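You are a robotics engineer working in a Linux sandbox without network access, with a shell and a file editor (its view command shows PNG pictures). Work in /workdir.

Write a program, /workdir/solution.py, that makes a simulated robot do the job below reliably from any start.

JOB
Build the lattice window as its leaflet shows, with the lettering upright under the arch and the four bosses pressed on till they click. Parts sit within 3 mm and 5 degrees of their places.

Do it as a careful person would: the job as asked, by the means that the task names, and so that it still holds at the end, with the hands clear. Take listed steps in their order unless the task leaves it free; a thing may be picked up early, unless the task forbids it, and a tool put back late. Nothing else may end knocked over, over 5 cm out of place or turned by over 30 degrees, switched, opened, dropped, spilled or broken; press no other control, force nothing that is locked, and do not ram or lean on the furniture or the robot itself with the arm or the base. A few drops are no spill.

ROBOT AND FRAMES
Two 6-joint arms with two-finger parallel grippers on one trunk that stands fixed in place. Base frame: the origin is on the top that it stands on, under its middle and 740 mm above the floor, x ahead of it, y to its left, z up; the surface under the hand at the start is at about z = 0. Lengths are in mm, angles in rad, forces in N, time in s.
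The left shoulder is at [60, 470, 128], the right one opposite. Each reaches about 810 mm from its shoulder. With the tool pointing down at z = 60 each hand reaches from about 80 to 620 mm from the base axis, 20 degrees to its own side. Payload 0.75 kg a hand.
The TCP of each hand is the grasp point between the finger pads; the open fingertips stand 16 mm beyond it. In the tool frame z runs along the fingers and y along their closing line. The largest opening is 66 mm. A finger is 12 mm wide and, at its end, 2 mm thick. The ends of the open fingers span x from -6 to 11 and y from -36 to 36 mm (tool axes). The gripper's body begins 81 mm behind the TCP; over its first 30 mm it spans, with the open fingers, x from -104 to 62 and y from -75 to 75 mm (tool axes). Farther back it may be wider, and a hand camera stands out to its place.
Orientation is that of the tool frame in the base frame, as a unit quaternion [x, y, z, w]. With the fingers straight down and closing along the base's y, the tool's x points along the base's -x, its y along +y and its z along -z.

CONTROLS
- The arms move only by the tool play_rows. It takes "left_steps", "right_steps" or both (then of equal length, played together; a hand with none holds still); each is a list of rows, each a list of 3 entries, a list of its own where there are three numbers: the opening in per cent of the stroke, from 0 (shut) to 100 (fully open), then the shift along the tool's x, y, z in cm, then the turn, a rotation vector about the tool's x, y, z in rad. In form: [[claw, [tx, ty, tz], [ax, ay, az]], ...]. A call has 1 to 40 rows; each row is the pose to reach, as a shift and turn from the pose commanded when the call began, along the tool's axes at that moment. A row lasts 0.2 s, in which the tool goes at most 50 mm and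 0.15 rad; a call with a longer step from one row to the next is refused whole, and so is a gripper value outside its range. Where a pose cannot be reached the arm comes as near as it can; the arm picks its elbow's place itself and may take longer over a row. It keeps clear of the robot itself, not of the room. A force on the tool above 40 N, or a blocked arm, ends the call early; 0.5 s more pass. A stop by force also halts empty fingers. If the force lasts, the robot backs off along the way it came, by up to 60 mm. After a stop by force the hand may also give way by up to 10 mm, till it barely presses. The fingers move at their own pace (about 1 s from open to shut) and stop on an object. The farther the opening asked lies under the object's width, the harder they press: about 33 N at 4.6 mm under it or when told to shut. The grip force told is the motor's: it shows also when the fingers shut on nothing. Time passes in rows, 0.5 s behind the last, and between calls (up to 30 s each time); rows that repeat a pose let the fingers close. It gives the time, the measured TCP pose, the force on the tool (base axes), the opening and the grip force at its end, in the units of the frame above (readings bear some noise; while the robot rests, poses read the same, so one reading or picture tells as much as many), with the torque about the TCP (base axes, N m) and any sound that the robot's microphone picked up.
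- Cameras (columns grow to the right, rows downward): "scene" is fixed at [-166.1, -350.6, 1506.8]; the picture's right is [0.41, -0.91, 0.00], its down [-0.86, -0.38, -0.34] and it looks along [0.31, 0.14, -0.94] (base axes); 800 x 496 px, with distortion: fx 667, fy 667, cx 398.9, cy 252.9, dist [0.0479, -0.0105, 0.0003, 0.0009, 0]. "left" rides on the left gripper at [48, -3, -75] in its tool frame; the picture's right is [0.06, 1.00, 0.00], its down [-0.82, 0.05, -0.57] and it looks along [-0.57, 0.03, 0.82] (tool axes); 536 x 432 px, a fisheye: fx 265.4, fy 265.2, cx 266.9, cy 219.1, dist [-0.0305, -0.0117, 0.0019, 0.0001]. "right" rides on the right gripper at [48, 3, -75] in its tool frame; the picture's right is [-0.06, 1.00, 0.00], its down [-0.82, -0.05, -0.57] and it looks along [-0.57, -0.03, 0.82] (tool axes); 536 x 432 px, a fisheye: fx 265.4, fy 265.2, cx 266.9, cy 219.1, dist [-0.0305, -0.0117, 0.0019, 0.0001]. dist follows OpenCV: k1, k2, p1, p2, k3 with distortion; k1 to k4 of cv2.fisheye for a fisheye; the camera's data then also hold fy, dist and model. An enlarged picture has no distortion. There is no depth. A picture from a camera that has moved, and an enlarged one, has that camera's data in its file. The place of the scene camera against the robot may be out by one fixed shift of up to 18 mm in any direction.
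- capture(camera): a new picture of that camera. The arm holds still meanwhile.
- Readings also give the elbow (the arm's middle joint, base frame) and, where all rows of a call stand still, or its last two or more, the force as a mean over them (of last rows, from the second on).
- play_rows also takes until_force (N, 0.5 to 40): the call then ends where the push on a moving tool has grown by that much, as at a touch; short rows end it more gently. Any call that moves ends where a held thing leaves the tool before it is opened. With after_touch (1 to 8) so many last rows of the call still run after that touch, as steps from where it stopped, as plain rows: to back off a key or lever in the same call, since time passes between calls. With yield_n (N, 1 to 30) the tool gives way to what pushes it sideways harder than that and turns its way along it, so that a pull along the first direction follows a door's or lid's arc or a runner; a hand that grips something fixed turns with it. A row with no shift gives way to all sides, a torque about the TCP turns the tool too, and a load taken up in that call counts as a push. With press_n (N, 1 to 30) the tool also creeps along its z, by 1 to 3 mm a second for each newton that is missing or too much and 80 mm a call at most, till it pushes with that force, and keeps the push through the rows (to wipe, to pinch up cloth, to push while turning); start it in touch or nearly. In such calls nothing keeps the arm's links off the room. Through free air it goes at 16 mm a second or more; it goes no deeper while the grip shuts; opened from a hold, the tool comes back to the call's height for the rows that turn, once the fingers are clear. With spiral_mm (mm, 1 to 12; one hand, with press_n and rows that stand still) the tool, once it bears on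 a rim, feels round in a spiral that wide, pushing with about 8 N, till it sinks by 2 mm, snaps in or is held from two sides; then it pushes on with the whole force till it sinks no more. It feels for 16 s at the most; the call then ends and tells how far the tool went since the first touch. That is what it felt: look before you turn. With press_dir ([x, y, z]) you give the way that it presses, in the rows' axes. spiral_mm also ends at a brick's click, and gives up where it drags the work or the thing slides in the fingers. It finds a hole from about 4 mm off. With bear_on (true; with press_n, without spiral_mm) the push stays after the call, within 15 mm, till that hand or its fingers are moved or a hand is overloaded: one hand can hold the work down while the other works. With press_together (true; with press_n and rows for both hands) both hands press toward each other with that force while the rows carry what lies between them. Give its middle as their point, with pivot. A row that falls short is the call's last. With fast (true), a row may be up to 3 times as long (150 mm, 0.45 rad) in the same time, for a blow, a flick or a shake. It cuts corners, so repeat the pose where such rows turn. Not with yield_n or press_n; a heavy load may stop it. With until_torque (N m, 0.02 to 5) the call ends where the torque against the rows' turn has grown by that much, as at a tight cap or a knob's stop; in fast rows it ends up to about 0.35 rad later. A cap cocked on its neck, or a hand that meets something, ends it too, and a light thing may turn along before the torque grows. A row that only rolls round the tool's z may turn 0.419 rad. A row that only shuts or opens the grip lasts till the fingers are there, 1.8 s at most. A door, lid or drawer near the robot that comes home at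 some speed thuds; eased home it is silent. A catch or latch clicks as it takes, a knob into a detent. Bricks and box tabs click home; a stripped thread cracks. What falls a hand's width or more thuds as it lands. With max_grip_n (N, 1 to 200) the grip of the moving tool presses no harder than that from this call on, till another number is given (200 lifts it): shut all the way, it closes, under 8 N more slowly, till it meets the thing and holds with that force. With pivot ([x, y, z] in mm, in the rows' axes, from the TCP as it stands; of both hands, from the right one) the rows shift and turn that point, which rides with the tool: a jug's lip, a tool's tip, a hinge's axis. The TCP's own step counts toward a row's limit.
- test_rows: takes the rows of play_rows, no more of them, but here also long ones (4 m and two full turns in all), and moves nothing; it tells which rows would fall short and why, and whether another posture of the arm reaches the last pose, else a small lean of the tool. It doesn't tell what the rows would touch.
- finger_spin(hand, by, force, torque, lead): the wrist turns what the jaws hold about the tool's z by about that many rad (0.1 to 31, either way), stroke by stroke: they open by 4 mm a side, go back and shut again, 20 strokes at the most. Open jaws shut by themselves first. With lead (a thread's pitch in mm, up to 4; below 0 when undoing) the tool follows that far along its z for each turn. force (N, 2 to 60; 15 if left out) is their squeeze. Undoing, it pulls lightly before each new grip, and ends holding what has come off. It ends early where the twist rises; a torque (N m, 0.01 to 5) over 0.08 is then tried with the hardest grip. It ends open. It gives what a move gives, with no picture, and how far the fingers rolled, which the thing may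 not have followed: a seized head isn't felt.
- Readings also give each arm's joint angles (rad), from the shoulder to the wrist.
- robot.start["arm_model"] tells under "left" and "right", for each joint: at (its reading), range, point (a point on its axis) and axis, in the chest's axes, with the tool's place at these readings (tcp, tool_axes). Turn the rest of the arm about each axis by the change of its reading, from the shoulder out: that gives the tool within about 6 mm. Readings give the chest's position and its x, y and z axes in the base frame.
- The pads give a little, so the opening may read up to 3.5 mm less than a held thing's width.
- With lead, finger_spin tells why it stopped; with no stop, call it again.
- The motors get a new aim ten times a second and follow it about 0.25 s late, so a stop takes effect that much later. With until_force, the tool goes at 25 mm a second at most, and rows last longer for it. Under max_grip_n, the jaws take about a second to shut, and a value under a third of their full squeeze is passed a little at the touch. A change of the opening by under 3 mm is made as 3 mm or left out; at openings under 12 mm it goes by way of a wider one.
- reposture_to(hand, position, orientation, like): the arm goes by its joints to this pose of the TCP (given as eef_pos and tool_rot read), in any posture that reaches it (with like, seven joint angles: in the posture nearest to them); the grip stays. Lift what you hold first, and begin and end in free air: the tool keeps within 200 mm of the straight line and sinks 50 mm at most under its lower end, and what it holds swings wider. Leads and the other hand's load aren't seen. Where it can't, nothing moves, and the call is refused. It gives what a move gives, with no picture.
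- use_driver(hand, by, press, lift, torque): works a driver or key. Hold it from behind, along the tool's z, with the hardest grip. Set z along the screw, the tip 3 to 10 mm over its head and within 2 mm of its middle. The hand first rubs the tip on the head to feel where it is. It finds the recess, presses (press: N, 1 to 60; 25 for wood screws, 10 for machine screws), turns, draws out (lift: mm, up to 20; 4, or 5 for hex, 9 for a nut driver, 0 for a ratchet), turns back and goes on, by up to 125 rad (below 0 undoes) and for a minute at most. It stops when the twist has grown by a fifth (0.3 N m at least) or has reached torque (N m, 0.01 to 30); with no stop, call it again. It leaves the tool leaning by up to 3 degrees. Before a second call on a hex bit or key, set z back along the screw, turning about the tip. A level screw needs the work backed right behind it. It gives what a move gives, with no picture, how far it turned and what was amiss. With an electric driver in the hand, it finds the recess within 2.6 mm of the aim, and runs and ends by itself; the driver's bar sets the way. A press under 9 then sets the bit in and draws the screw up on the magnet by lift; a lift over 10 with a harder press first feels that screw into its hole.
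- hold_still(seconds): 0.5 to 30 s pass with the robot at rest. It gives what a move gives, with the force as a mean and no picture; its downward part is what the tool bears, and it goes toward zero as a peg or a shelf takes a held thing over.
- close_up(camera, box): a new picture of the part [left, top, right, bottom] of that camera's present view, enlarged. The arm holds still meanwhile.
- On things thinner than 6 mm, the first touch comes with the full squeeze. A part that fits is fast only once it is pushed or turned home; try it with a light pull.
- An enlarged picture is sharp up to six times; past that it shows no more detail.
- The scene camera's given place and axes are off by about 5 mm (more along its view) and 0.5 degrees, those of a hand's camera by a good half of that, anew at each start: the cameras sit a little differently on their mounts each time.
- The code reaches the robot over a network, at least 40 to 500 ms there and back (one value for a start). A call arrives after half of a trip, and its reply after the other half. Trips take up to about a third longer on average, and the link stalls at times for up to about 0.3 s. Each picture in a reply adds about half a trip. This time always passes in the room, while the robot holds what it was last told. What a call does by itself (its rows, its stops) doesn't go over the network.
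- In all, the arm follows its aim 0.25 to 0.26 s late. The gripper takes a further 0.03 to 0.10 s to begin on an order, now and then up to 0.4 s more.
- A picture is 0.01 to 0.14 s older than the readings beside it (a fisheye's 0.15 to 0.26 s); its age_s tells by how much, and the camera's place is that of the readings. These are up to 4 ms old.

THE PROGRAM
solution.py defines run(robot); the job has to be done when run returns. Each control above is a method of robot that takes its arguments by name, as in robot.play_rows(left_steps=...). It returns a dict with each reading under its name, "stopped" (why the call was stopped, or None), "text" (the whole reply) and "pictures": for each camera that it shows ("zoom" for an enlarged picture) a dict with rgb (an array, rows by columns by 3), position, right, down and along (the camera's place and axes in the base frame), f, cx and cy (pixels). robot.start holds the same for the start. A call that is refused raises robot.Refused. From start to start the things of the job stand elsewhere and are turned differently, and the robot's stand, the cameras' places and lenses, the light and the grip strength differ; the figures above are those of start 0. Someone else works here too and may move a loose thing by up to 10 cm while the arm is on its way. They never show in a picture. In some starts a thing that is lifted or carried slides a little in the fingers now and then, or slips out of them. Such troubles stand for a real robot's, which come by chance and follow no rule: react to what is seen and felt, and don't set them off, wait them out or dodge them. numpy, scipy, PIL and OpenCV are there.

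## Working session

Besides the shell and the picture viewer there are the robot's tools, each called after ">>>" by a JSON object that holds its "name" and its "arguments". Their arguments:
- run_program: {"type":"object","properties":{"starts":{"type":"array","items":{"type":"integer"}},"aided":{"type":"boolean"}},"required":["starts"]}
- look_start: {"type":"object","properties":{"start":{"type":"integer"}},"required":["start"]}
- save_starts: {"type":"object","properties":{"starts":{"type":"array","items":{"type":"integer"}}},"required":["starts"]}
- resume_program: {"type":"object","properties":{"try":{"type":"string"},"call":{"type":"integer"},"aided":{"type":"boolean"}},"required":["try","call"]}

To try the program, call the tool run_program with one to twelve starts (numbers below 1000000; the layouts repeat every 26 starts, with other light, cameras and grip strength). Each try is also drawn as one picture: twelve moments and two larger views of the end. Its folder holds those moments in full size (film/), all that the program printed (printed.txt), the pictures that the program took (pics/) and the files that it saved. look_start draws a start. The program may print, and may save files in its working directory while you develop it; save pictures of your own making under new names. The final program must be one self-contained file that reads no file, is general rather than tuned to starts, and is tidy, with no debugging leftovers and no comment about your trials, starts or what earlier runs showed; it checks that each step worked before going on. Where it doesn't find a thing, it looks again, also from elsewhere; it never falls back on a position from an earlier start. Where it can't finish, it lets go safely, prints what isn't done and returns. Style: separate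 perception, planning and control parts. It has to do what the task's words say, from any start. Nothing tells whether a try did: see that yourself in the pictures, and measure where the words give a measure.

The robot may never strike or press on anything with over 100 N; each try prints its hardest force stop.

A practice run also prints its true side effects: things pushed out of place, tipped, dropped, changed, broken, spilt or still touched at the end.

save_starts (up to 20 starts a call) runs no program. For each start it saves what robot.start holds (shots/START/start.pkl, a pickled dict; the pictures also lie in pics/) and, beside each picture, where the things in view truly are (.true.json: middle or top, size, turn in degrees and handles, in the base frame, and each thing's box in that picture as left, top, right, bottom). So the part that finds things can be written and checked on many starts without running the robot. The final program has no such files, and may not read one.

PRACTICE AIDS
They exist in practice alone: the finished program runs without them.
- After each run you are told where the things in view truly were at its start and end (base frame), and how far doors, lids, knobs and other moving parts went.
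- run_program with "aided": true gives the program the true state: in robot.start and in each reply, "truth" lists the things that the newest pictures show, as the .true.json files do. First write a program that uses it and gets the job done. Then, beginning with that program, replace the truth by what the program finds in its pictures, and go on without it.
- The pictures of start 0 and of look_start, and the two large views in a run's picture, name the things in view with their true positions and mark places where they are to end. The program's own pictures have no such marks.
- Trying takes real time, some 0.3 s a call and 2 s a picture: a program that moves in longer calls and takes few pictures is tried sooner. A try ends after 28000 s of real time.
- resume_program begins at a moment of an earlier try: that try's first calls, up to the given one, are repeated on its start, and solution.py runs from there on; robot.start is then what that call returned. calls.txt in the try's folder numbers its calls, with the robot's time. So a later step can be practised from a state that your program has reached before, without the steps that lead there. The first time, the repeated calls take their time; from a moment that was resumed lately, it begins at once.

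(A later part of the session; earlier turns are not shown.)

```bash
cd /workdir && cat src/e_chain.py src/f_plan.py
```

```text
# ======================================================================================
# Planning
# ======================================================================================


class Chain:
    """An arm's kinematics, with the errors of its readings as they are learnt from its camera."""

    JOINTS = [0, 1, 3, 4, 5, 6]
    # How large the errors may be: shift and tilt of the base, zeros of the joints, shift and turn of the camera.
    PRIOR = np.r_[15, 15, 5, 0.01, 0.01, [0.04] * 5, 0.06, [3] * 3, [0.005] * 3]
    UNEXPLAINED = np.diag([0.3] * 3 + [0.0015] * 3) ** 2

    def __init__(self, start, side):
        model = start["arm_model"][side]
        chest = np.round(start["chest position"])
        self.limits = np.array(model["range"])[self.JOINTS]
        self.axes = unit(np.array(model["axis"], float)[self.JOINTS])
        self.points = np.array(model["point"])[self.JOINTS] + chest
        self.hand = pose(chest + model["tcp"], Rotation.from_matrix(np.transpose(model["tool_axes"])).as_matrix())
        self.axes, self.points, self.hand = self.links(-np.array(model["at"])[self.JOINTS])
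        self.shoulder, self.ahead = self.points[1], np.cross(self.axes[1], UP)
        self.bones = [complex(v @ self.ahead, v[2]) for v in np.diff(self.points[[1, 2, 4]], axis=0)]
        self.limits[2, 0] = np.angle(self.bones[1] / self.bones[0])
        self.wrist = apply(inv(self.hand), self.points[4])
        self.mount = inv(read_pose(start, side)) @ Picture(start["pictures"][side]).pose
        self.errors, self.covariance = np.zeros(len(self.PRIOR)), np.diag(self.PRIOR ** 2)
        self.base = np.eye(4)
        self.sightings = []

    def links(self, joints):
        """The joints' axes, a point on each, and the hand's pose."""
        T, axes, points = np.eye(4), [], []
        for axis, point, angle in zip(self.axes, self.points, joints):
            axes.append(T[:3, :3] @ axis)
            points.append(apply(T, point))
            turn = rot(axis * angle)
            T = T @ pose(point - turn @ point, turn)
        return np.array(axes), np.array(points), T @ self.hand

    def forward(self, joints):
        return self.links(joints)[2]

    def inverse(self, T):
        """The joint angles at which the hand reads T; the elbow is straight where the arm is too short."""
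        upper, fore = self.bones
        x, y, z = apply(T, self.wrist) - self.shoulder
        goal = complex(np.hypot(x, y), z)
        cosine = (abs(goal) ** 2 - abs(upper) ** 2 - abs(fore) ** 2) / (2 * abs(upper * fore))
        waist = np.angle(complex(x, y) / complex(*self.ahead[:2])) * self.axes[0, 2]
        elbow = np.arccos(np.clip(cosine, -1, 1)) + np.angle(fore / upper)
        shoulder = np.angle((upper + fore * np.exp(-1j * elbow)) / goal)
        carried = rot(self.axes[0] * waist) @ rot(self.axes[1] * (shoulder + elbow))
        basis = np.array([self.axes[3], self.axes[4], np.cross(self.axes[3], self.axes[4])])
        N = basis @ carried.T @ T[:3, :3] @ self.hand[:3, :3].T @ basis.T
        return np.array([waist, shoulder, elbow, np.arctan2(N[1, 0], -N[2, 0]), np.arccos(np.clip(N[0, 0], -1, 1)),
                         np.arctan2(N[0, 1], N[0, 2]) * np.sign(self.axes[3] @ self.axes[5])])

    def tool(self, joints):
        """Where the tool truly is at these readings."""
        return self.base @ self.forward(joints + self.errors[5:11])

    def camera(self, joints):
        return self.tool(joints) @ motion(self.errors[11:]) @ self.mount

    def joints_for(self, tool, spare=0.0):
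        """The readings at which the tool truly has this pose, or None if a joint has not that much to spare."""
        joints = self.inverse(inv(self.base) @ tool) - self.errors[5:11]
        room = np.minimum(joints - self.limits[:, 0], self.limits[:, 1] - joints)
        return joints if (room > np.array([1, 1, 2.5, 1, 1, 1]) * (spare + 0.05)).all() else None

    def sensitivity(self, joints, T):
        """How each error moves a body that the camera sees at T, in that body's axes."""
        axes, points, hand = self.links(joints + self.errors[5:11])
        T = inv(self.base) @ T
        still = np.zeros((3, 3))
        turns = np.vstack([still, np.eye(3)[:2], axes, still, hand[:3, :3].T])
        pivots = np.vstack([still, still[:2], points, still, [hand[:3, 3]] * 3])
        shifts = np.cross(turns, T[:3, 3] - pivots)
        shifts[:3], shifts[11:14] = np.eye(3), hand[:3, :3].T
        return np.hstack([shifts @ T[:3, :3], turns @ T[:3, :3]]).T

    def doubt(self, joints, T):
        """The covariance of where a body that stands at T will be seen."""
        J = self.sensitivity(joints, T)
        return J @ self.covariance @ J.T + self.UNEXPLAINED

    def learn(self, picture, fit, truth, unknown=(0,) * 6):
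        """Takes in that a body seen as in fit stands at truth, give or take unknown."""
        scatter = np.linalg.inv(fit.information + 1e-6 * np.eye(6)) + self.UNEXPLAINED + np.diag(unknown) ** 2
        self.sightings.append((picture.joints, inv(picture.pose) @ fit.pose, truth, np.linalg.inv(scatter)))
        for leniency in (1e6, 100, 25):
            normal, pull = np.diag(self.PRIOR ** -2), -self.errors / self.PRIOR ** 2
            for joints, seen, place, weight in self.sightings:
                T = self.camera(joints) @ seen
                miss, J = twist_of(inv(T) @ place), self.sensitivity(joints, T)
                weighted = J.T @ weight / (1 + miss @ weight @ miss / leniency)
                normal, pull = normal + weighted @ J, pull + weighted @ miss
            self.covariance = np.linalg.inv(normal)
            self.errors = self.errors + self.covariance @ pull
            self.base = motion(np.r_[self.errors[:5], 0])
        camera = self.camera(picture.joints)
        fit.pose, picture.pose = camera @ inv(picture.pose) @ fit.pose, camera


def sweep(chain, start, goal, step):
    """Tool poses that ease from start to goal, swinging round the arm's base without tipping the hand."""
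    ends = [chain.inverse(T) for T in (start, goal)]
    swing = (ends[1] - ends[0])[[0, 5]] @ (chain.axes[0, 2], -chain.axes[5] @ chain.hand[:3, 2])
    turn = swing + wrap(heading_of(goal) - heading_of(start) - swing)
    tip = rotvec(start[:3, :3].T @ rot(-turn * UP) @ goal[:3, :3])
    a, b = (np.array([np.hypot(x, y), np.arctan2(y, x), z])
            for x, y, z in (start[:3, 3] - chain.shoulder, goal[:3, 3] - chain.shoulder))
    length = max(norm((b - a) * (1, max(a[0], b[0]), 1)), 300 * np.hypot(turn, norm(tip)))
    count = int(np.ceil(length / step)) + (3 if length > 3 * step else 1)
    speeds = np.minimum(np.minimum(np.arange(count) + 2, count - np.arange(count)), 4)
    tools = []
    for share in np.cumsum(speeds) / speeds.sum():
        radius, bearing, z = a + share * (b - a)
        tools.append(pose(chain.shoulder + (radius * np.cos(bearing), radius * np.sin(bearing), z),
                          rot(share * turn * UP) @ start[:3, :3] @ rot(share * tip)))
    return tools


def finger_points(opening):
    return np.array([(x, side * (opening / 2 + y), TIP[2] - rise) for side in (-1, 1) for rise in (0, 12, 24, 38, 56)
                     for x in (-3 - 0.22 * rise, 9 + 0.25 * rise) for y in (0, 2 + 0.24 * rise)])


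BODY_POINTS = np.array([(x, side * y, z) for side in (-1, 1) for z in (-78, -125)
                        for x, y in ((62, 20), (40, 50), (25, 75), (-25, 75), (-60, 40), (-104, 25))]
                       + [(x, y, -240) for x, y in rectangle(35, 35)], float)


def underside_points(shape):
    (x0, y0, _), (x1, y1, _) = shape.low, shape.high
    return np.array([(x, y, 2) for x in np.linspace(x0, x1, 2 + int((x1 - x0) / 12)) for y in (y0, y1)])


class Obstacles:
    """The hulls of bodies, to measure how far points keep off them."""

    def __init__(self, bodies):
        inverse = np.array([inv(T) for shape, T in bodies for _ in shape.hull])
        boxes = np.vstack([shape.hull for shape, _ in bodies])
        self.axes = inverse[:, :3, :3].reshape(-1, 3).T
        self.offset, self.half = inverse[:, :3, 3] - boxes.mean(2), np.ptp(boxes, axis=2) / 2

    def clearance(self, points, dimensions=3):
        """The least distance, below zero inside a hull; in two dimensions, as seen from above."""
        beyond = (abs((points @ self.axes).reshape(len(points), -1, 3) + self.offset) - self.half)[..., :dimensions]
        deepest = beyond.max(2).min()
        return deepest if deepest < 0 else norm(np.maximum(beyond, 0)).min()


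def plan_route(chain, start, goal, height, points, obstacles):
    """Waypoints for the tool, at this height or above, on which the points that ride with it keep clear."""
    up, over = (shifted(T, max(0.0, height - T[2, 3]) * UP) for T in (start, goal))
    routes = [[up, over]]
    for radius, share in itertools.product((330, 400, 270), (0.5, 0.0, 1.0)):
        between = up[:3, 3] + share * (over[:3, 3] - up[:3, 3])
        spot = chain.shoulder * (1, 1, 0) + radius * unit((between - chain.shoulder) * (1, 1, 0)) + between * UP
        routes.append([up, pose(spot, up[:3, :3]), pose(spot, over[:3, :3]), over])
    enough = min(25, *(obstacles.clearance(apply(T, points)) - 2 for T in (up, over)))
    best, widest = None, -np.inf
    for route in routes:
        tools = [T for a, b in zip(route, route[1:]) for T in sweep(chain, a, b, 30)]
        if any(chain.joints_for(T) is None for T in tools):
            continue
        room = min(obstacles.clearance(apply(T, points)) for T in tools)
        if room > widest:
            best, widest = route + [goal], room
        if room >= enough:
            break
    return best


@dataclass
class Grip:
    """A way to hold a part: the tool's pose in the part's axes, and the width between the pads."""
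    tool: np.ndarray
    width: float
    cost: float


@dataclass
class Move:
    """One arm takes a part to a goal: to a seat in the frame or, with no seat, to a spot on the table."""
    cost: float
    side: str = None
    part: Part = None
    grip: Grip = None
    goal: np.ndarray = None
    seat: int = None


ANY_HEADING = np.arange(16) * np.pi / 8

# The ways to stand the shut fingertips on a boss. A leaning hand would push sideways and jam it on its pin.
PRESSES = [Grip(hand_pose(HEIGHT * UP, heading, lean), 0, 80 * lean ** 2)
           for heading in ANY_HEADING for lean in (0, 0.1, 0.2)]


# The places along each kind of part at which the fingers may take it, and what each costs.
HOLDS = {"long bar": {0: 0, 38: 1.5, 76: 7}, "flowered bar": {19: 0, 55: 3}, "jamb": {0: 0, 25: 1, 50: 4},
         "sill": {0: 0, 25: 1, 50: 4}, "lintel": {0: 0, 63: 5}, "boss": {0: 0}}


def section(shape, x):
    """The middle and the width of a shape across its length, at this place along it."""
    (body, T), = shape.bodies(np.eye(4))
    across = [apply(T, corner)[1] for box in body.boxes if box[0, 0] < x < box[0, 1]
              for corner in itertools.product(*box)]
    return (min(across) + max(across)) / 2, np.ptp(across) + 0.3


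def grips_of(part):
    headings, above = (ANY_HEADING, 3.2) if part.kind == "boss" else ((0, np.pi), 4.5)
    grips = []
    for along, cost in HOLDS[part.kind].items():
        for x in sorted({-along, along}):
            y, width = section(part.shape, x)
            grips += [Grip(hand_pose((x, y, above + 4 * lean), heading, lean), width, cost + 15 * lean ** 2)
                      for heading in headings for lean in (0, 0.15, 0.28, 0.4)]
    if part.kind == "boss" and part.quarters:
        middle = apply(part.shape.place, 4.5 * UP)
        grips = [replace(grip, cost=grip.cost + 3 + 30 * grip.tool[1, 1] ** 2 / part.quarters ** 2) for grip in grips]
        grips += [Grip(hand_pose(middle, -np.pi / 2, -lean) @ pose(4 * UP), 22, lean) for lean in (0.1, 0.4, 0.7)]
    return grips


def stances_of(part, roll):
    """The poses of a part over a spot, when it is rolled back this far towards upright and touches the table."""
    shape = part.shape
    rolled = Tipped(shape.upright, shape.angle - roll).place @ inv(shape.place) if roll else np.eye(4)
    return [turn @ rolled for turn in turns_of(part.kind)]


def turns_of(kind):
    """The turns about its upright axis after which a part looks the same."""
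    count = {"boss": 16, "sill": 1, "lintel": 1}.get(kind, 2)
    return [flat(0, 0, 0, 2 * np.pi * k / count) for k in range(count)]


class Planner:
    """Chooses which arm takes which part where, and by which grip."""

    HANDOVER_COST = 5.0
    CRAMPED = 12.0
    # How far the hand rolls a part with its fingertips on the table: over a finger, or a boss between the two.
    ROLL, BOSS_ROLL = 0.9, 1.11

    def __init__(self, bench, chains):
        self.bench, self.chains = bench, chains
        self.failures = []

    def avoid(self, side, tool):
        """Notes that work at this pose went wrong, so that other grips come first."""
        self.failures.append((side, inv(tool)))

    def strain(self, side, tool):
        """How awkward it is for an arm to work at this pose."""
        chain = self.chains[side]
        radius = norm((tool[:3, 3] - chain.shoulder)[:2])
        low = chain.joints_for(tool, 0.1) if radius < 750 else None
        if low is None or chain.joints_for(shifted(tool, 75 * UP), 0.03) is None:
            return np.inf
        bend = low[2] - chain.limits[2, 0]
        failures = sum(hand == side and norm(tool[:3, 3] - T[:3, 3]) + 60 * np.linalg.norm((tool - T)[:3, :3]) < 18
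                       for hand, T in self.failures)
        stretch = 12 * max(0, 0.9 - bend) ** 2 + 40 * max(0, 0.6 - low[4]) ** 2
        return stretch + (max(0, 240 - radius) / 40) ** 3 + 0.03 * low[5] ** 2 + 0.3 * low[3] ** 4 + 3 * failures

    def rated(self, side, grips, T, obstacles):
        """The best of these grips with the part at T, their cost raised by how awkward and cramped they are there."""
        rated = []
        for grip in grips:
            tool = T @ grip.tool
            cost = self.strain(side, tool)
            if np.isfinite(cost):
                fingers = obstacles.clearance(apply(tool, finger_points(grip.width + 8)))
                body = obstacles.clearance(apply(tool, BODY_POINTS))
                cost += max(0, 3 - fingers) ** 2 + 0.02 * max(0, 10 - fingers) + (max(0, 25 - body) / 11) ** 4
                rated.append(replace(grip, cost=grip.cost + cost))
        return sorted(rated, key=cost_of)[:24]

    def takings(self, side, part, start, grips=None):
        grips = grips_of(part) if grips is None else grips
        return self.rated(side, grips, start, Obstacles(self.bench.bodies(but=part)))

    def carry(self, side, part, takings, goals):
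        """The cheapest move of one arm that takes the part in one of these ways to one of the goals."""
        obstacles = Obstacles(self.bench.bodies(but=part))
        return min((Move(grip.cost, side, part, grip, goal) for goal in goals
                    for grip in self.rated(side, takings, goal, obstacles)), key=cost_of, default=Move(np.inf))

    def to_seat(self, part, start, seat, sides=SIDES):
        goals = [self.bench.frame @ SEATS[part.kind][seat] @ turn for turn in turns_of(part.kind)]
        moves = (self.carry(side, part, self.takings(side, part, start), goals) for side in sides)
        return replace(min(moves, key=cost_of), seat=seat)

    def free_spots(self, part, places):
        """The poses at these places where the part has room and leaves room for the window, with their cost."""
        window = [(SHAPES[kind], self.bench.frame @ SEATS[kind][0]) for kind in ("sill", "lintel")]
        obstacles = Obstacles(self.bench.bodies(but=part) + (window if part.kind == "boss" else []))
        points, spots = underside_points(part.shape), []
        yaws = [0] if part.kind == "boss" else np.pi / 2 + np.array([0, -0.3, 0.3, -0.7, 0.7, np.pi / 2])
        halves = (0, np.pi) if len(turns_of(part.kind)) == 1 else (0,)
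        for (x, y, detour), yaw, half in itertools.product(places, yaws, halves):
            T = flat(x, y, 0, yaw + half)
            room = min(obstacles.clearance(apply(T, points), 2), self.bench.outline.depth(apply(T, points)).min() - 15)
            room -= 18 * bool(part.quarters)
            if room > 7:
                spots.append(((max(0, 25 - room) / 10) ** 2, detour, T))
        spots.sort(key=lambda spot: spot[0] + spot[1])
        return [(cost, T) for cost, _, T in spots]

    def handover(self, part, seat):
        """The move that lays the part where the other arm can take it on to its seat."""
        middle, best = np.mean(self.bench.shoulders, 0), Move(np.inf)
        places = [(middle[0] + 90 + x, middle[1] + y, abs(y) / 40 + max(x / 500, -1 - x / 20))
                  for x in range(-80, 261, 10) for y in range(-120, 121, 20)]
        takings = {side: self.takings(side, part, part.pose) for side in SIDES}
        for k, (cost, spot) in enumerate(self.free_spots(part, places)[:120]):
            if k >= 12 and best.cost < self.HANDOVER_COST + k / 5:
                break
            for giver, taker in (SIDES, SIDES[::-1]):
                first = self.carry(giver, part, takings[giver], [spot @ turn for turn in turns_of(part.kind)])
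                if first.cost < best.cost:
                    total = self.HANDOVER_COST + cost + first.cost + self.to_seat(part, spot, seat, [taker]).cost
                    best = min(best, replace(first, cost=total), key=cost_of)
        return best

    def aside(self, part, sides=SIDES, grips=None, roll=0.0):
        """The move that lays the part on a free spot nearby or, with a roll, sets it on its edge there."""
        stances, best = stances_of(part, roll), Move(np.inf)
        grips = [grip for grip in grips or grips_of(part) if apply(stances[0] @ grip.tool, BODY_POINTS)[:, 2].min() > 5]
        for side in sides:
            takings = self.takings(side, part, part.pose, grips)[:8]
            if not takings or takings[0].cost > best.cost:
                continue
            ring = [self.chains[side].shoulder + rot(bearing * UP) @ (radius, 0, 0)
                    for radius in range(260, 501, 40) for bearing in np.arange(-2, 2, 45 / radius)]
            spots = self.free_spots(part, [(x, y, norm((x, y) - part.pose[:2, 3]) / 150) for x, y, _ in ring])
            for k, (cost, spot) in enumerate(spots[:200]):
                if best.cost < takings[0].cost + k / 10:
                    break
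                move = self.carry(side, part, takings, [spot @ stance for stance in stances])
                best = min(best, replace(move, cost=move.cost + cost), key=cost_of)
        return best

    def put_right(self, part):
        """The move that takes a fallen part to the bare table, and rolls it towards upright if there is room."""
        if part.quarters:
            move = self.aside(part, roll=self.BOSS_ROLL if part.kind == "boss" else self.ROLL)
            if move.cost < self.CRAMPED:
                return move
        return self.aside(part)

    def press(self, boss, side):
        """The way to press a boss home; with the arm on this side, unless the other does it much better."""
        moves = [self.carry(hand, boss, self.takings(hand, boss, boss.pose, PRESSES), [boss.pose]) for hand in SIDES]
        return min(moves, key=lambda move: move.cost + (move.side != side))

    def buried_by(self, move):
        """The loose parts that the fingers would no longer get at once this part overhangs the frame."""
        before, after = Obstacles(self.bench.work()), Obstacles([(move.part.shape, move.goal)])
        return [part for part in self.bench.loose if part is not move.part
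                and after.clearance(part.footprint(), 2) < min(10, before.clearance(part.footprint(), 2) - 3)]

    def next_move(self, kind):
        """Shares the parts of this kind out among the empty seats, and gives the easiest of those moves.

        Parts that lie on top of others or have tipped over are put right first.
        """
        for part in sorted(self.bench.loose, key=lambda part: -part.pose[2, 3]):
            if part.perched or part.quarters:
                move = self.put_right(part)
                if move.grip is not None:
                    return move
        parts, seats = [part for part in self.bench.stock(kind) if not part.quarters], self.bench.empty[kind]
        if not parts:
            return None
        moves = [[self.to_seat(part, part.pose, seat) for seat in seats] for part in parts]
        table = np.minimum([[move.cost for move in row] for row in moves], 2 * self.HANDOVER_COST)
        for i, j in sorted(zip(*linear_sum_assignment(table)), key=table.__getitem__):
            move = moves[i][j]
            if move.cost > self.HANDOVER_COST:
                move = min(move, self.handover(parts[i], seats[j]), key=cost_of)
            if np.isfinite(move.cost):
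                first = (self.aside(part) for part in self.buried_by(move) if move.seat is not None)
                return next((aside for aside in first if np.isfinite(aside.cost)), move)
        return None


def cost_of(move):
    return move.cost
```

```bash
cd /workdir && cat src/g_arm.py
```

```text
# ======================================================================================
# Control
# ======================================================================================

OPEN = 66.0


class Mishap(Exception):
    """A step did not go as planned."""


@dataclass
class Load:
    """A part between the fingers: its pose in the tool's axes, and the opening at which they hold it."""
    part: Part
    pose: np.ndarray
    width: float

    @property
    def points(self):
        return apply(self.pose, underside_points(self.part.shape))

    def tool_for(self, goal, above):
        """The tool's pose at which the part hangs so far above goal."""
        return shifted(goal, above * UP) @ inv(self.pose)


class Arm:
    """Moves a tool to true poses, making up for the sag and the friction of the joints."""

    # By how much the command has to lead each joint while its angle falls, and while it rises.
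    LEAD = np.array([[-4, -28, -9, -4, -4, -5], [4, 5, 8, 4, 4, 5]]) / 1000
    # How far each joint has to run for its friction to be the same each time.
    RUN_UP = np.array([9, 18, 18, 14, 16, 18]) / 1000

    def __init__(self, robot, side):
        self.robot, self.side, self.chain = robot, side, Chain(robot.start, side)
        self.lead, self.opening, self.load, self.heard = self.LEAD.copy(), OPEN, None, ""
        self.read(robot.start)
        self.restart()

    def read(self, reply):
        self.joints = self.chain.inverse(read_pose(reply, self.side))
        self.width = reply[self.side + "_gripper_width"]

    def restart(self):
        """Takes the measured pose for the commanded one, as the robot does after a stop."""
        self.aim, self.sense, self.command = self.joints, np.zeros(6), self.chain.forward(self.joints)

    @property
    def tool(self):
        return self.chain.tool(self.joints)

    @property
    def target(self):
        return self.chain.tool(self.aim)

    def height_over(self, goal):
        """How far the held part is above goal."""
        return (self.tool @ self.load.pose - goal)[2, 3]

    def bearing(self):
        """How far something holds the tool above its target."""
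        return max(0.0, (self.tool - self.target)[2, 3])

    def clicked(self):
        return "snap" in self.heard or "click" in self.heard

    def look(self, box=None):
        if box is None:
            picture = Picture(self.robot.capture(camera=self.side)["pictures"][self.side])
        else:
            picture = Picture(self.robot.close_up(camera=self.side, box=box)["pictures"]["zoom"])
        picture.joints, picture.pose = self.joints, self.chain.camera(self.joints)
        picture.mask_fingers(self.tool, self.width)
        return picture

    def rows(self, commands):
        twists = [twist_of(inv(self.command) @ T) for T in commands]
        claw = float(np.clip(100 * self.opening / OPEN, 0, 100))
        return {self.side + "_steps": [[claw, (t[:3] / 10).tolist(), t[3:].tolist()] for t in twists]}

    def send(self, commands):
        try:
            reply = self.robot.play_rows(**self.rows(commands))
        except self.robot.Refused as refusal:
            raise Mishap(f"a move of the {self.side} arm was refused: {refusal}") from None
        self.read(reply)
        self.command = commands[-1]
        self.heard += str(reply.get("heard", ""))
        if reply["stopped"]:
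            self.restart()
        if self.load and self.width < 0.4 * self.load.width:
            load, self.load = self.load, None
            load.part.pose = self.tool @ load.pose
            note('SLIP', load.part.pose[:3, 3])  #D
            raise Mishap(f"the {load.part.kind} slipped out of the fingers")
        if reply["stopped"]:
            raise Mishap(f"the {self.side} arm was stopped: {reply['stopped']}")

    def play(self, commands):
        """Sends rows in calls that turn by less than half a turn. Close to the robot's body it tests them first."""
        while commands:
            turns = [norm(twist_of(inv(self.command) @ T)[3:]) for T in commands[:40]]
            count = next((k for k, turn in enumerate(turns) if turn > 2.9), len(turns))
            call, commands = commands[:count], commands[count:]
            places = np.array([T[:2, 3] for T in call])
            if min(norm(places).min(), norm(places - self.chain.shoulder[:2]).min()) < 200:
                if "fall short" in self.robot.test_rows(**self.rows(call))["text"]:
                    raise Mishap(f"the {self.side} arm would meet the robot's body")
            self.send(call)

    def joints_for(self, tool):
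        joints = self.chain.joints_for(tool, -0.04)
        if joints is None:
            raise Mishap(f"the {self.side} arm does not reach")
        return joints

    def present_lead(self):
        return self.lead.mean(0) + self.sense * (self.lead[1] - self.lead[0]) / 2

    def follow(self, tools, free=True):
        """Plays one row for each pose. In free air, what the joints miss at the end improves their lead."""
        path = [self.joints_for(tool) for tool in tools]
        commands, travel = [self.command], np.zeros(6)
        for joints in path:
            self.sense = np.clip(self.sense + (joints - self.aim) / 0.002, -1, 1)
            travel += abs(joints - self.aim)
            self.aim = joints
            last = commands[-1]
            step = twist_of(inv(last) @ self.chain.forward(joints + self.present_lead()))
            count = 1 + int(max(norm(step[:3]) / 48, norm(step[3:]) / 0.145))
            commands += [last @ motion(step * (k + 1) / count) for k in range(count)]
        try:
            self.play(commands[1:])
        except Mishap:
            self.aim = self.joints
            raise
        if free and abs(self.aim - self.joints).max() > 0.07:
            self.aim, self.command = self.joints, self.chain.forward(self.joints + self.present_lead())
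            raise Mishap(f"the {self.side} arm fell short")
        for k in np.flatnonzero(free & (abs(self.sense) > 0.8) & (travel > 0.008)):
            self.improve_lead(k, 0.65 * (self.aim - self.joints)[k])

    def improve_lead(self, joint, miss):
        way = int(self.sense[joint] > 0)
        self.lead[way, joint] += miss
        usual = self.LEAD[1, joint] - self.LEAD[0, joint]
        band = np.clip(self.lead[1, joint] - self.lead[0, joint], 0.3 * usual, 1.6 * usual)
        self.lead[1 - way, joint] = self.lead[way, joint] + (-band if way else band)

    def move(self, *goals, step=35.0, free=True):
        stations = [self.target, *goals]
        self.follow([T for a, b in zip(stations, stations[1:]) for T in sweep(self.chain, a, b, step)], free)

    def rise(self, by, step=10.0):
        self.move(shifted(self.target, by * UP), step=step)

    def lower(self, by, step):
        """Goes straight down, where the hand or its load may meet something."""
        self.move(shifted(self.target, -by * UP), step=step, free=False)

    def lower_to(self, z, step):
        """Gives how far the tool stayed above this height."""
        self.lower(self.tool[2, 3] - z, step)
        for _ in range(2):
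            if self.tool[2, 3] - z > 1.5:
                self.lower(min(self.tool[2, 3] - z, 3), step)
        return self.tool[2, 3] - z

    def approach(self, goal, points, tolerance):
        """Comes down on goal, each time the same way, till the points that ride with the tool stand over their places."""
        above, there, below = (self.joints_for(shifted(goal, z * UP)) for z in (12, 0, -8))
        way = np.where(below > there, 1, -1)
        way[1] = 1
        run_up = -way * np.maximum(abs(above - there), self.RUN_UP)
        tools = [self.chain.tool(there + share * run_up) for share in (1, 1, 0.65, 0.35, 0.12, 0, 0)]
        for attempt in range(8):
            self.follow(sweep(self.chain, self.target, tools[0], 20) + tools[1:])
            miss = apply(self.tool, points) - apply(goal, points)
            note('   appr', miss[:, :2].mean(0), norm(miss[:, :2]).max(), miss[:, 2].min(), miss[:, 2].max(), (self.joints - self.aim) * 1e3)  #D
            if norm(miss[:, :2]).max() < tolerance * (1 + attempt / 5) and abs(miss[:, 2].mean()) < 2:
                break

    def set_opening(self, opening):
        self.opening = opening
        self.send([self.command] * 2)

    def release(self):
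        """Stops bearing down, opens the fingers a little and draws them up."""
        self.load = None
        self.lower(-self.bearing(), 10)
        self.set_opening(max(self.opening, self.width + 10))
        self.rise(25, 6)

    def stroke_over(self, way):
        """Stands the held bar on its edge, and tips it this way with fingers too close to let it fall back."""
        for _ in range(6):
            if self.bearing() < 3:
                self.lower(1.5, 2)
                note('  touch', (self.tool - self.target)[:3, 3], self.tool[2, 3], LAST[0][self.side + '_contact_force'], LAST[0][self.side + '_torque'])  #D
        self.load = None
        self.set_opening(self.width + 2.7)
        self.look(NEAR_VIEW)  #D
        self.move(shifted(self.target, 15 * way + (self.bearing() + 4) * UP), step=3, free=False)
        self.look(NEAR_VIEW)  #D
        self.rise(25, 6)
        self.look(NEAR_VIEW)  #D
```

```bash
cd /workdir && cat src/h_job.py
```

```text
class Crew:
    """Both arms, of which one works while the other waits over its own side of the table."""

    def __init__(self, robot):
        self.arms = {side: Arm(robot, side) for side in SIDES}
        self.bench = Bench([arm.chain.shoulder for arm in self.arms.values()])
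        self.working = None

    def use(self, side):
        if self.working not in (None, self.arms[side]):
            self.park(self.working)
        self.working = self.arms[side]
        return self.working

    def park(self, arm):
        self.travel(arm, hand_pose(arm.chain.shoulder + (260, 0, 80)))

    def travel(self, arm, goal):
        points, height, step = np.vstack([BODY_POINTS, finger_points(OPEN)]), 95, 38
        if arm.load:
            points, height, step = np.vstack([points, arm.load.points]), 85, 28
        route = plan_route(arm.chain, arm.target, goal, height, points, Obstacles(self.bench.tall()))
        if route is None:
            raise Mishap(f"the {arm.side} arm finds no way")
        if arm.load:
            arm.move(route.pop(0), step=15)
        arm.move(*route, step=step)

    def can_view(self, arm, tool):
        points = apply(tool, np.vstack([BODY_POINTS, finger_points(OPEN)]))
        return arm.chain.joints_for(tool, 0.12) is not None and Obstacles(self.bench.tall()).clearance(points) > 35


# ======================================================================================
# The job
# ======================================================================================

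NEAR_VIEW = [110, 0, 426, 316]


class Scout:
    """Takes the cameras to where they can see the frame and the parts."""

    # Views of the frame from which an arm learns its errors: turn and lean of the hand, height of its tips.
    FRAME_VIEWS = ((0, 0, 170), (0.8, 0.1, 130), (1.7, 0, 100), (2.6, 0, 130), (1.2, 0.4, 90), (0, 0.45, 80),
                   (0, -0.15, 100), (-0.9, 0, 150), (-1.7, 0.3, 90), (-2.6, 0, 100))
    # Views of the table: bearing from the shoulder towards the robot's middle, distance, turn of the hand.
    TOURS = (((1.3, 430, 0), (0.75, 450, 0), (0.1, 450, 0), (-0.6, 300, 0), (0.3, 240, 0), (1.25, 240, 0)),
             ((1.4, 240, 1.4), (0.6, 240, 1.4), (-0.3, 240, 1.4), (-1.2, 260, 0), (-0.5, 470, 0), (0.4, 470, 0.8),
              (1.0, 470, -0.8), (1.6, 330, 0)))

    def __init__(self, robot, crew):
        self.robot, self.crew, self.bench = robot, crew, crew.bench

    def tour(self, side, views, height=200):
        """Yields a picture from high above the table for each of the views that the arm can take up."""
        arm = self.crew.use(side)
        arm.opening, inward = OPEN, -np.sign(arm.chain.shoulder[1])
        for bearing, distance, turn in views:
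            for nearer in range(0, 200, 40):
                spot = rot(inward * bearing * UP) @ (max(distance - nearer, 240), 0, height)
                view = hand_pose(arm.chain.shoulder * (1, 1, 0) + spot, inward * (bearing + turn))
                if self.crew.can_view(arm, view):
                    self.crew.travel(arm, view)
                    yield arm.look()
                    break

    def find_frame(self):
        frame = find_frame(Picture(self.robot.capture(camera="scene")["pictures"]["scene"]))
        pictures = (picture for side in SIDES for picture in self.tour(side, ((1.0, 380, 0), (0.6, 280, 0))))
        while frame is None:
            picture = next(pictures, None)
            if picture is None:
                raise Mishap("the window frame is nowhere to be seen")
            frame = find_frame(picture, 2.0)
        self.bench.frame = frame

    def sight_frame(self, arm, picture, others=(), slack=0.5):
        """Where a hand's picture shows the frame. The arm learns from that."""
        doubt = arm.chain.doubt(picture.joints, self.bench.frame) + np.diag([slack] * 3 + [slack / 200] * 3) ** 2
        reaches = (40, 20, 10, 5, 4) if np.trace(doubt) > 10 else (10, 5, 4)
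        fit = fit_pose([picture], self.bench.assembly, self.bench.frame, np.linalg.cholesky(doubt), others, reaches)
        note('  frame', fit.score, fit.count, tw(inv(self.bench.frame) @ fit.pose))  #D
        if fit.score < 0.45 or fit.count < 30:
            return self.bench.frame
        arm.chain.learn(picture, fit, self.bench.frame)
        return fit.pose

    def calibrate(self, arm):
        """Looks at the frame from many sides, and gives the pictures."""
        towards = (self.bench.frame[:3, 3] - arm.chain.shoulder) * (1, 1, 0)
        bearing, pictures = np.arctan2(towards[1], towards[0]), []
        for turn, lean, height in self.FRAME_VIEWS:
            for back in range(0, 200, 20):
                view = hand_pose(self.bench.frame[:3, 3] - back * unit(towards) + height * UP, bearing + turn, lean)
                if self.crew.can_view(arm, view):
                    self.crew.travel(arm, view)
                    pictures.append(arm.look())
                    self.sight_frame(arm, pictures[-1], slack=2)
                    break
        if len(arm.chain.sightings) < 4:
            raise Mishap(f"the {arm.side} camera does not make out the frame")
        for picture in pictures:
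            picture.pose = arm.chain.camera(picture.joints)
        return pictures

    def explore(self):
        for arm in self.crew.arms.values():
            self.crew.park(arm)
        self.find_frame()
        pictures = []
        for side in SIDES[::-1]:
            pictures += self.calibrate(self.crew.use(side))[::3]
            pictures += self.tour(side, self.TOURS[0])
        self.bench.shoulders = [apply(arm.chain.base, arm.chain.shoulder) for arm in self.crew.arms.values()]
        self.bench.take_stock(pictures, after_mishap=False)
        if self.bench.lacks(SHAPES) or self.bench.leaflet is None:
            pictures += [picture for side in SIDES for picture in self.tour(side, self.TOURS[1])]
            self.bench.take_stock(pictures, after_mishap=False)

    def views_of(self, part, turns, height):
        arm = min(self.crew.arms.values(), key=lambda arm: norm(part.pose[:3, 3] - arm.chain.shoulder))
        x, y, _ = part.pose[:3, 3] - arm.chain.shoulder
        bearing = -np.sign(arm.chain.shoulder[1]) * np.arctan2(y, x)
        return list(self.tour(arm.side, [(bearing, min(np.hypot(x, y), 530), turn) for turn in turns], height))

    def search(self, near=None, everywhere=True):
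        """Seeks the parts that are lacking, first from high above and then close to what seems to be one."""
        pictures = self.views_of(near, (-1.3, 0, 1.3), 200) if near else []
        if everywhere or not pictures:
            pictures += [picture for side in SIDES for picture in self.tour(side, sum(self.TOURS, ()))]
        found = self.bench.take_stock(pictures, after_mishap=True)
        for part in found:
            self.bench.loose.remove(part)
            pictures += self.views_of(part, (1.8, 0.5, -0.8), (100 if part.kind == "boss" else 170) + part.pose[2, 3])
        if found:
            self.bench.take_stock(pictures, after_mishap=True)

    def look_for(self, part, everywhere=False):
        """Forgets where a part was believed to lie, and finds it anew."""
        self.bench.loose.remove(part)
        self.search(part, everywhere)


class Builder:
    """Takes the parts to their seats one by one, checks each step, and tries again where one failed."""

    PATIENCE = 8

    def __init__(self, robot):
        self.robot = robot  #D
        self.crew = Crew(robot)
        self.bench, self.scout = self.crew.bench, Scout(robot, self.crew)
        self.planner = Planner(self.bench, {side: arm.chain for side, arm in self.crew.arms.items()})
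        self.faults = []

    def relocate(self, arm, part, slack):
        """Finds a part on the table anew, close to where it is believed to lie."""
        picture = arm.look()
        fit = fit_along([picture], part.shape, part.pose, part.spread(slack, slack / 190), self.bench.work(),
                        (30, 15, 5, 4) if slack > 2 else (10, 5, 4), part.shifts(2 * slack))
        note('  part', fit.score, fit.count, tw(inv(part.pose) @ fit.pose))  #D
        if fit.score < Part.LEAST_SCORE:
            raise Mishap(f"the {part.kind} is not where it was")
        if part.kind != "boss" and not part.perched and not part.quarters:
            arm.chain.learn(picture, fit, level(fit.pose), (100, 100, 0.3, 0.02, 0.002, 1))
        part.pose = settle(fit.pose) if part.perched else level(fit.pose)
        if part.kind == "sill" and not part.quarters:
            note('  lettering', lettering_sense(picture, fit.pose))  #D
            part.pose = part.pose @ flat(0, 0, 0, 0 if lettering_sense(picture, fit.pose) > 0 else np.pi)

    def sight_load(self, arm, picture, others=()):
        """Finds the held part anew. It may have slid along the pads or turned between them."""
        load, fits = arm.load, []
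        to_tip = inv(load.pose) @ pose(TIP - 5 * UP)
        for slack, reaches, shifts in ((1, (20, 10, 5, 4), (0,)), (3, (45, 20, 10, 5, 4), (0, -8, 8))):
            pivot = 0.01 if load.part.kind == "boss" else 0.03 * slack
            spread = np.array([twist_of(to_tip @ motion(step) @ inv(to_tip)) for step in
                               np.diag([1.5 * slack, 0.6, slack, 0.01, pivot, 0.008])]).T
            fits.append(fit_along([picture], load.part.shape, arm.tool @ load.pose, spread, others, reaches, shifts))
        fit = first_unless_beaten(fits, 0.03)
        note('  held', fits[0].score, fits[1].score, fit.count, tw(inv(arm.tool @ load.pose) @ fit.pose))  #D
        if fit.score < 0.35:
            raise Mishap(f"the {load.part.kind} does not show between the fingers")
        load.pose = inv(arm.tool) @ fit.pose

    def inspect(self, arm, part, grip):
        """Looks at a part from above its grip. Tells whether it still lies as was planned for."""
        planned, arm.opening = part.footprint(), OPEN
        self.crew.travel(arm, shifted(part.pose @ grip.tool, 70 * UP))
        self.relocate(arm, part, 6)
        return norm(part.footprint() - planned).max() < 13

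    def pick(self, arm, part, grip):
        obstacles = Obstacles(self.bench.bodies(but=part))
        arm.opening = max((grip.width + play for play in (14, 11, 8, 6)), key=lambda opening:
                          min(2.5, obstacles.clearance(apply(part.pose @ grip.tool, finger_points(opening)))))
        tolerance = (arm.opening - grip.width) / 8
        for _ in range(3):
            arm.approach(shifted(part.pose @ grip.tool, 20 * UP), finger_points(grip.width), tolerance)
            self.relocate(arm, part, 1.5)
            if norm((part.pose @ grip.tool - arm.tool)[:2, 3]) < tolerance + 0.5:
                break
        short = arm.lower_to((part.pose @ grip.tool)[2, 3], 6)
        note('  at grip', tw(inv(part.pose @ grip.tool) @ arm.tool))  #D
        if short > 4:
            raise Mishap(f"the fingers do not get down beside the {part.kind}")
        arm.set_opening(0)
        note('  width', arm.width, tw(inv(part.pose @ grip.tool) @ arm.tool))  #D
        if not -4.5 < arm.width - grip.width < 3:
            raise Mishap(f"the fingers missed the {part.kind}")
        arm.load = Load(part, inv(grip.tool), arm.width)
        arm.rise(22, 6)
        self.sight_load(arm, arm.look(NEAR_VIEW))

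    def lay_down(self, arm, goal):
        load = arm.load
        self.crew.travel(arm, load.tool_for(goal, 30))
        with suppress(Mishap):
            self.sight_load(arm, arm.look(NEAR_VIEW))
        arm.approach(load.tool_for(goal, 20), load.points, 3)
        if arm.lower_to(load.tool_for(goal, 0)[2, 3], 4) > 6:
            raise Mishap(f"something lies under the {load.part.kind}")
        load.part.pose = level(arm.tool @ load.pose)
        if load.part.kind != "boss" and angle_between(goal[:3, 2], UP) > 0.5:
            arm.stroke_over(unit(goal[:3, 2] * (1, 1, 0)))
        else:
            arm.release()

    def lower_into(self, arm, seat):
        """Aligns the held part over its seat by eye, and feels whether it goes in. Gives the seat as it was seen."""
        load, kind = arm.load, arm.load.part.kind
        goal, entry = self.bench.frame @ seat, ENTRY[kind]
        self.crew.travel(arm, load.tool_for(goal, entry + 30))
        self.sight_load(arm, arm.look(), self.bench.work())
        for x, y in ((0, 0), (0, 0), (0.5, 0.3), (-0.5, -0.3), (-0.5, 0.4), (0.5, -0.4), (0, 0)):
            arm.approach(load.tool_for(goal, entry + 4), load.points, 1.5)
            goal = self.scout.sight_frame(arm, arm.look(), [(load.part.shape, arm.tool @ load.pose)]) @ seat
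            self.sight_load(arm, arm.look(NEAR_VIEW), self.bench.work())
            arm.approach(load.tool_for(goal @ flat(x, y), entry + 3), load.points, 0.45)
            note('  hover', tw(inv(goal) @ arm.tool @ load.pose))  #D
            arm.lower(arm.height_over(goal) - entry + 5.5, 3)
            note('  peck', tw(inv(goal) @ arm.tool @ load.pose))  #D
            if arm.height_over(goal) < entry - 2.5:
                arm.lower(entry - 2.5, 4)
                note('  down', tw(inv(goal) @ arm.tool @ load.pose))  #D
                if arm.height_over(goal) < (5 if kind == "boss" else 2):
                    return goal
            arm.look()  #D
            arm.move(load.tool_for(goal, entry + 10), step=5)
        raise Mishap(f"the {kind} does not go in")

    def sight_seated(self, arm, part, seat):
        """Finds a part in its seat or with an end on the rim. Gives its pose in the seat's axes."""
        picture = arm.look()
        frame = self.scout.sight_frame(arm, picture, [(part.shape, self.bench.frame @ seat)])
        rim = 0 if part.kind == "boss" else ENTRY[part.kind] / 2
        guesses = [pose(abs(z) * UP, rot((0, z / part.shape.high[0], 0))) for z in sorted({0, -rim, rim}, key=abs)]
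        spread = [1, 1, 0.7 if rim else 3, 0.005, 0.004, 0.01]
        fit = first_unless_beaten([fit_pose([picture], part.shape, frame @ seat @ guess, spread,
                                            self.bench.assembly.bodies(frame), (15, 8, 4, 4)) for guess in guesses])
        note(' SEATED', fit.score, fit.count, tw(inv(frame @ seat) @ fit.pose))  #D
        if fit.score < 0.4:
            raise Mishap(f"the {part.kind} does not show in its seat")
        part.pose = fit.pose
        return inv(frame @ seat) @ fit.pose

    def press(self, arm, boss, seat):
        """Presses a boss down with the shut fingertips, harder and harder. Tells whether it clicked."""
        for _ in range(3):
            boss.pose = self.bench.frame @ seat
            move = self.planner.press(boss, arm.side)
            if arm.clicked() or move.grip is None:
                break
            arm = self.crew.use(move.side)
            arm.opening, arm.heard = OPEN, ""
            self.planner.avoid(arm.side, boss.pose @ move.grip.tool)
            self.crew.travel(arm, shifted(boss.pose @ move.grip.tool, 35 * UP))
            touch = self.scout.sight_frame(arm, arm.look(), [(boss.shape, boss.pose)]) @ seat @ move.grip.tool
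            arm.set_opening(0)
            arm.approach(shifted(touch, 6 * UP), TIP[None], 0.7)
            with suppress(Mishap):
                while not arm.clicked() and (touch - arm.target)[2, 3] < 40 and (touch - arm.tool)[2, 3] < 5:
                    arm.lower(2.5, 2.5)
                    note('  press', apply(arm.tool, TIP) - apply(touch, TIP), LAST[0][arm.side + '_contact_force'])  #D
            arm.move(shifted(touch, 15 * UP), step=6)
        return arm.clicked()

    def insert(self, arm, move):
        """Puts the held part in its seat. If it stays on the rim it counts as loose, and is taken off again."""
        part, seat, arm.heard = move.part, inv(self.bench.frame) @ move.goal, ""
        part.pose = self.lower_into(arm, seat)
        arm.release()
        arm.opening = OPEN
        arm.rise(35, 15)
        miss = self.sight_seated(arm, part, seat)
        if apply(miss, underside_points(part.shape))[:, 2].max() > 9:
            note('UNSEATED')  #D
            return
        if part.kind == "boss" and not self.press(arm, part, seat):
            self.faults.append("a boss has not clicked")
        self.bench.assembly.members.append((part.shape, seat @ level(miss)))
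        self.bench.loose.remove(part)
        self.bench.empty[part.kind].remove(move.seat)

    def perform(self, move):
        arm = self.crew.use(move.side)
        if not self.inspect(arm, move.part, move.grip):
            return
        fallen = move.part.quarters or move.part.perched
        self.pick(arm, move.part, move.grip)
        if move.seat is None:
            self.lay_down(arm, move.goal)
        else:
            self.insert(arm, move)
        if fallen and move.seat is None:
            self.scout.look_for(move.part)

    def free_hand(self, arm):
        """Lays down what the hand still holds, and draws it back."""
        for _ in range(4):
            if arm.load:
                part = arm.load.part
                move = self.planner.aside(part, [arm.side], [Grip(inv(arm.load.pose), arm.width, 0)])
                goal = part.pose if move.goal is None else move.goal
                self.planner.avoid(arm.side, arm.load.tool_for(goal, 0))
                with suppress(Mishap):
                    self.lay_down(arm, goal)
        if arm.load or arm.tool[2, 3] < 80:
            arm.release()

    def recover(self, move, thorough):
        """After a mishap: frees the hand, and finds out where the part is now."""
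        arm = self.crew.arms[move.side]
        self.planner.avoid(move.side, (move.goal if arm.load else move.part.pose) @ move.grip.tool)
        arm.look()  #D
        self.free_hand(arm)
        if move.part in self.bench.loose:
            with suppress(Mishap):
                self.scout.look_for(move.part, thorough)

    def fill_next_seat(self, kind):
        count, failures = len(self.bench.empty[kind]), 0
        for _ in range(4 * self.PATIENCE):
            checkpoint(self)  #D
            if self.bench.lacks([kind]):
                self.scout.search()
            move = self.planner.next_move(kind)
            if move is None:
                raise Mishap(f"no {kind} lies within reach")
            note('MOVE', move.part.kind, move.side, move.cost, 'seat', move.seat, 'from', move.part.pose[:2, 3], 'to', move.goal[:2, 3], 'grip', apply(move.grip.tool, TIP)[0], np.arccos(-move.grip.tool[2, 2]))  #D
            try:
                self.perform(move)
            except Mishap as mishap:
                note('MISHAP', mishap)  #D
                print(f"Trying again, since {mishap}.")
                failures += 1
                self.recover(move, thorough=failures % 3 == 0)
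            if len(self.bench.empty[kind]) < count:
                return
            if failures == self.PATIENCE:
                break
        raise Mishap(f"too many tries with a {kind} failed")

    def build(self):
        for kind, seats in self.bench.empty.items():
            while seats:
                self.fill_next_seat(kind)

    def stand_back(self):
        for arm in self.crew.arms.values():
            with suppress(Mishap):
                self.free_hand(arm)
                self.crew.park(arm)


def run(robot):
    builder = Builder(robot)
    try:
        builder.scout.explore()
        builder.build()
    except Mishap as mishap:
        left = ", ".join(f"{len(seats)} x {kind}" for kind, seats in builder.bench.empty.items() if seats)
        builder.faults.append(f"{mishap}; not in place: {left}")
    finally:
        builder.stand_back()
    print(f"The window is not finished: {'; '.join(builder.faults)}." if builder.faults else "The window is built.")
```

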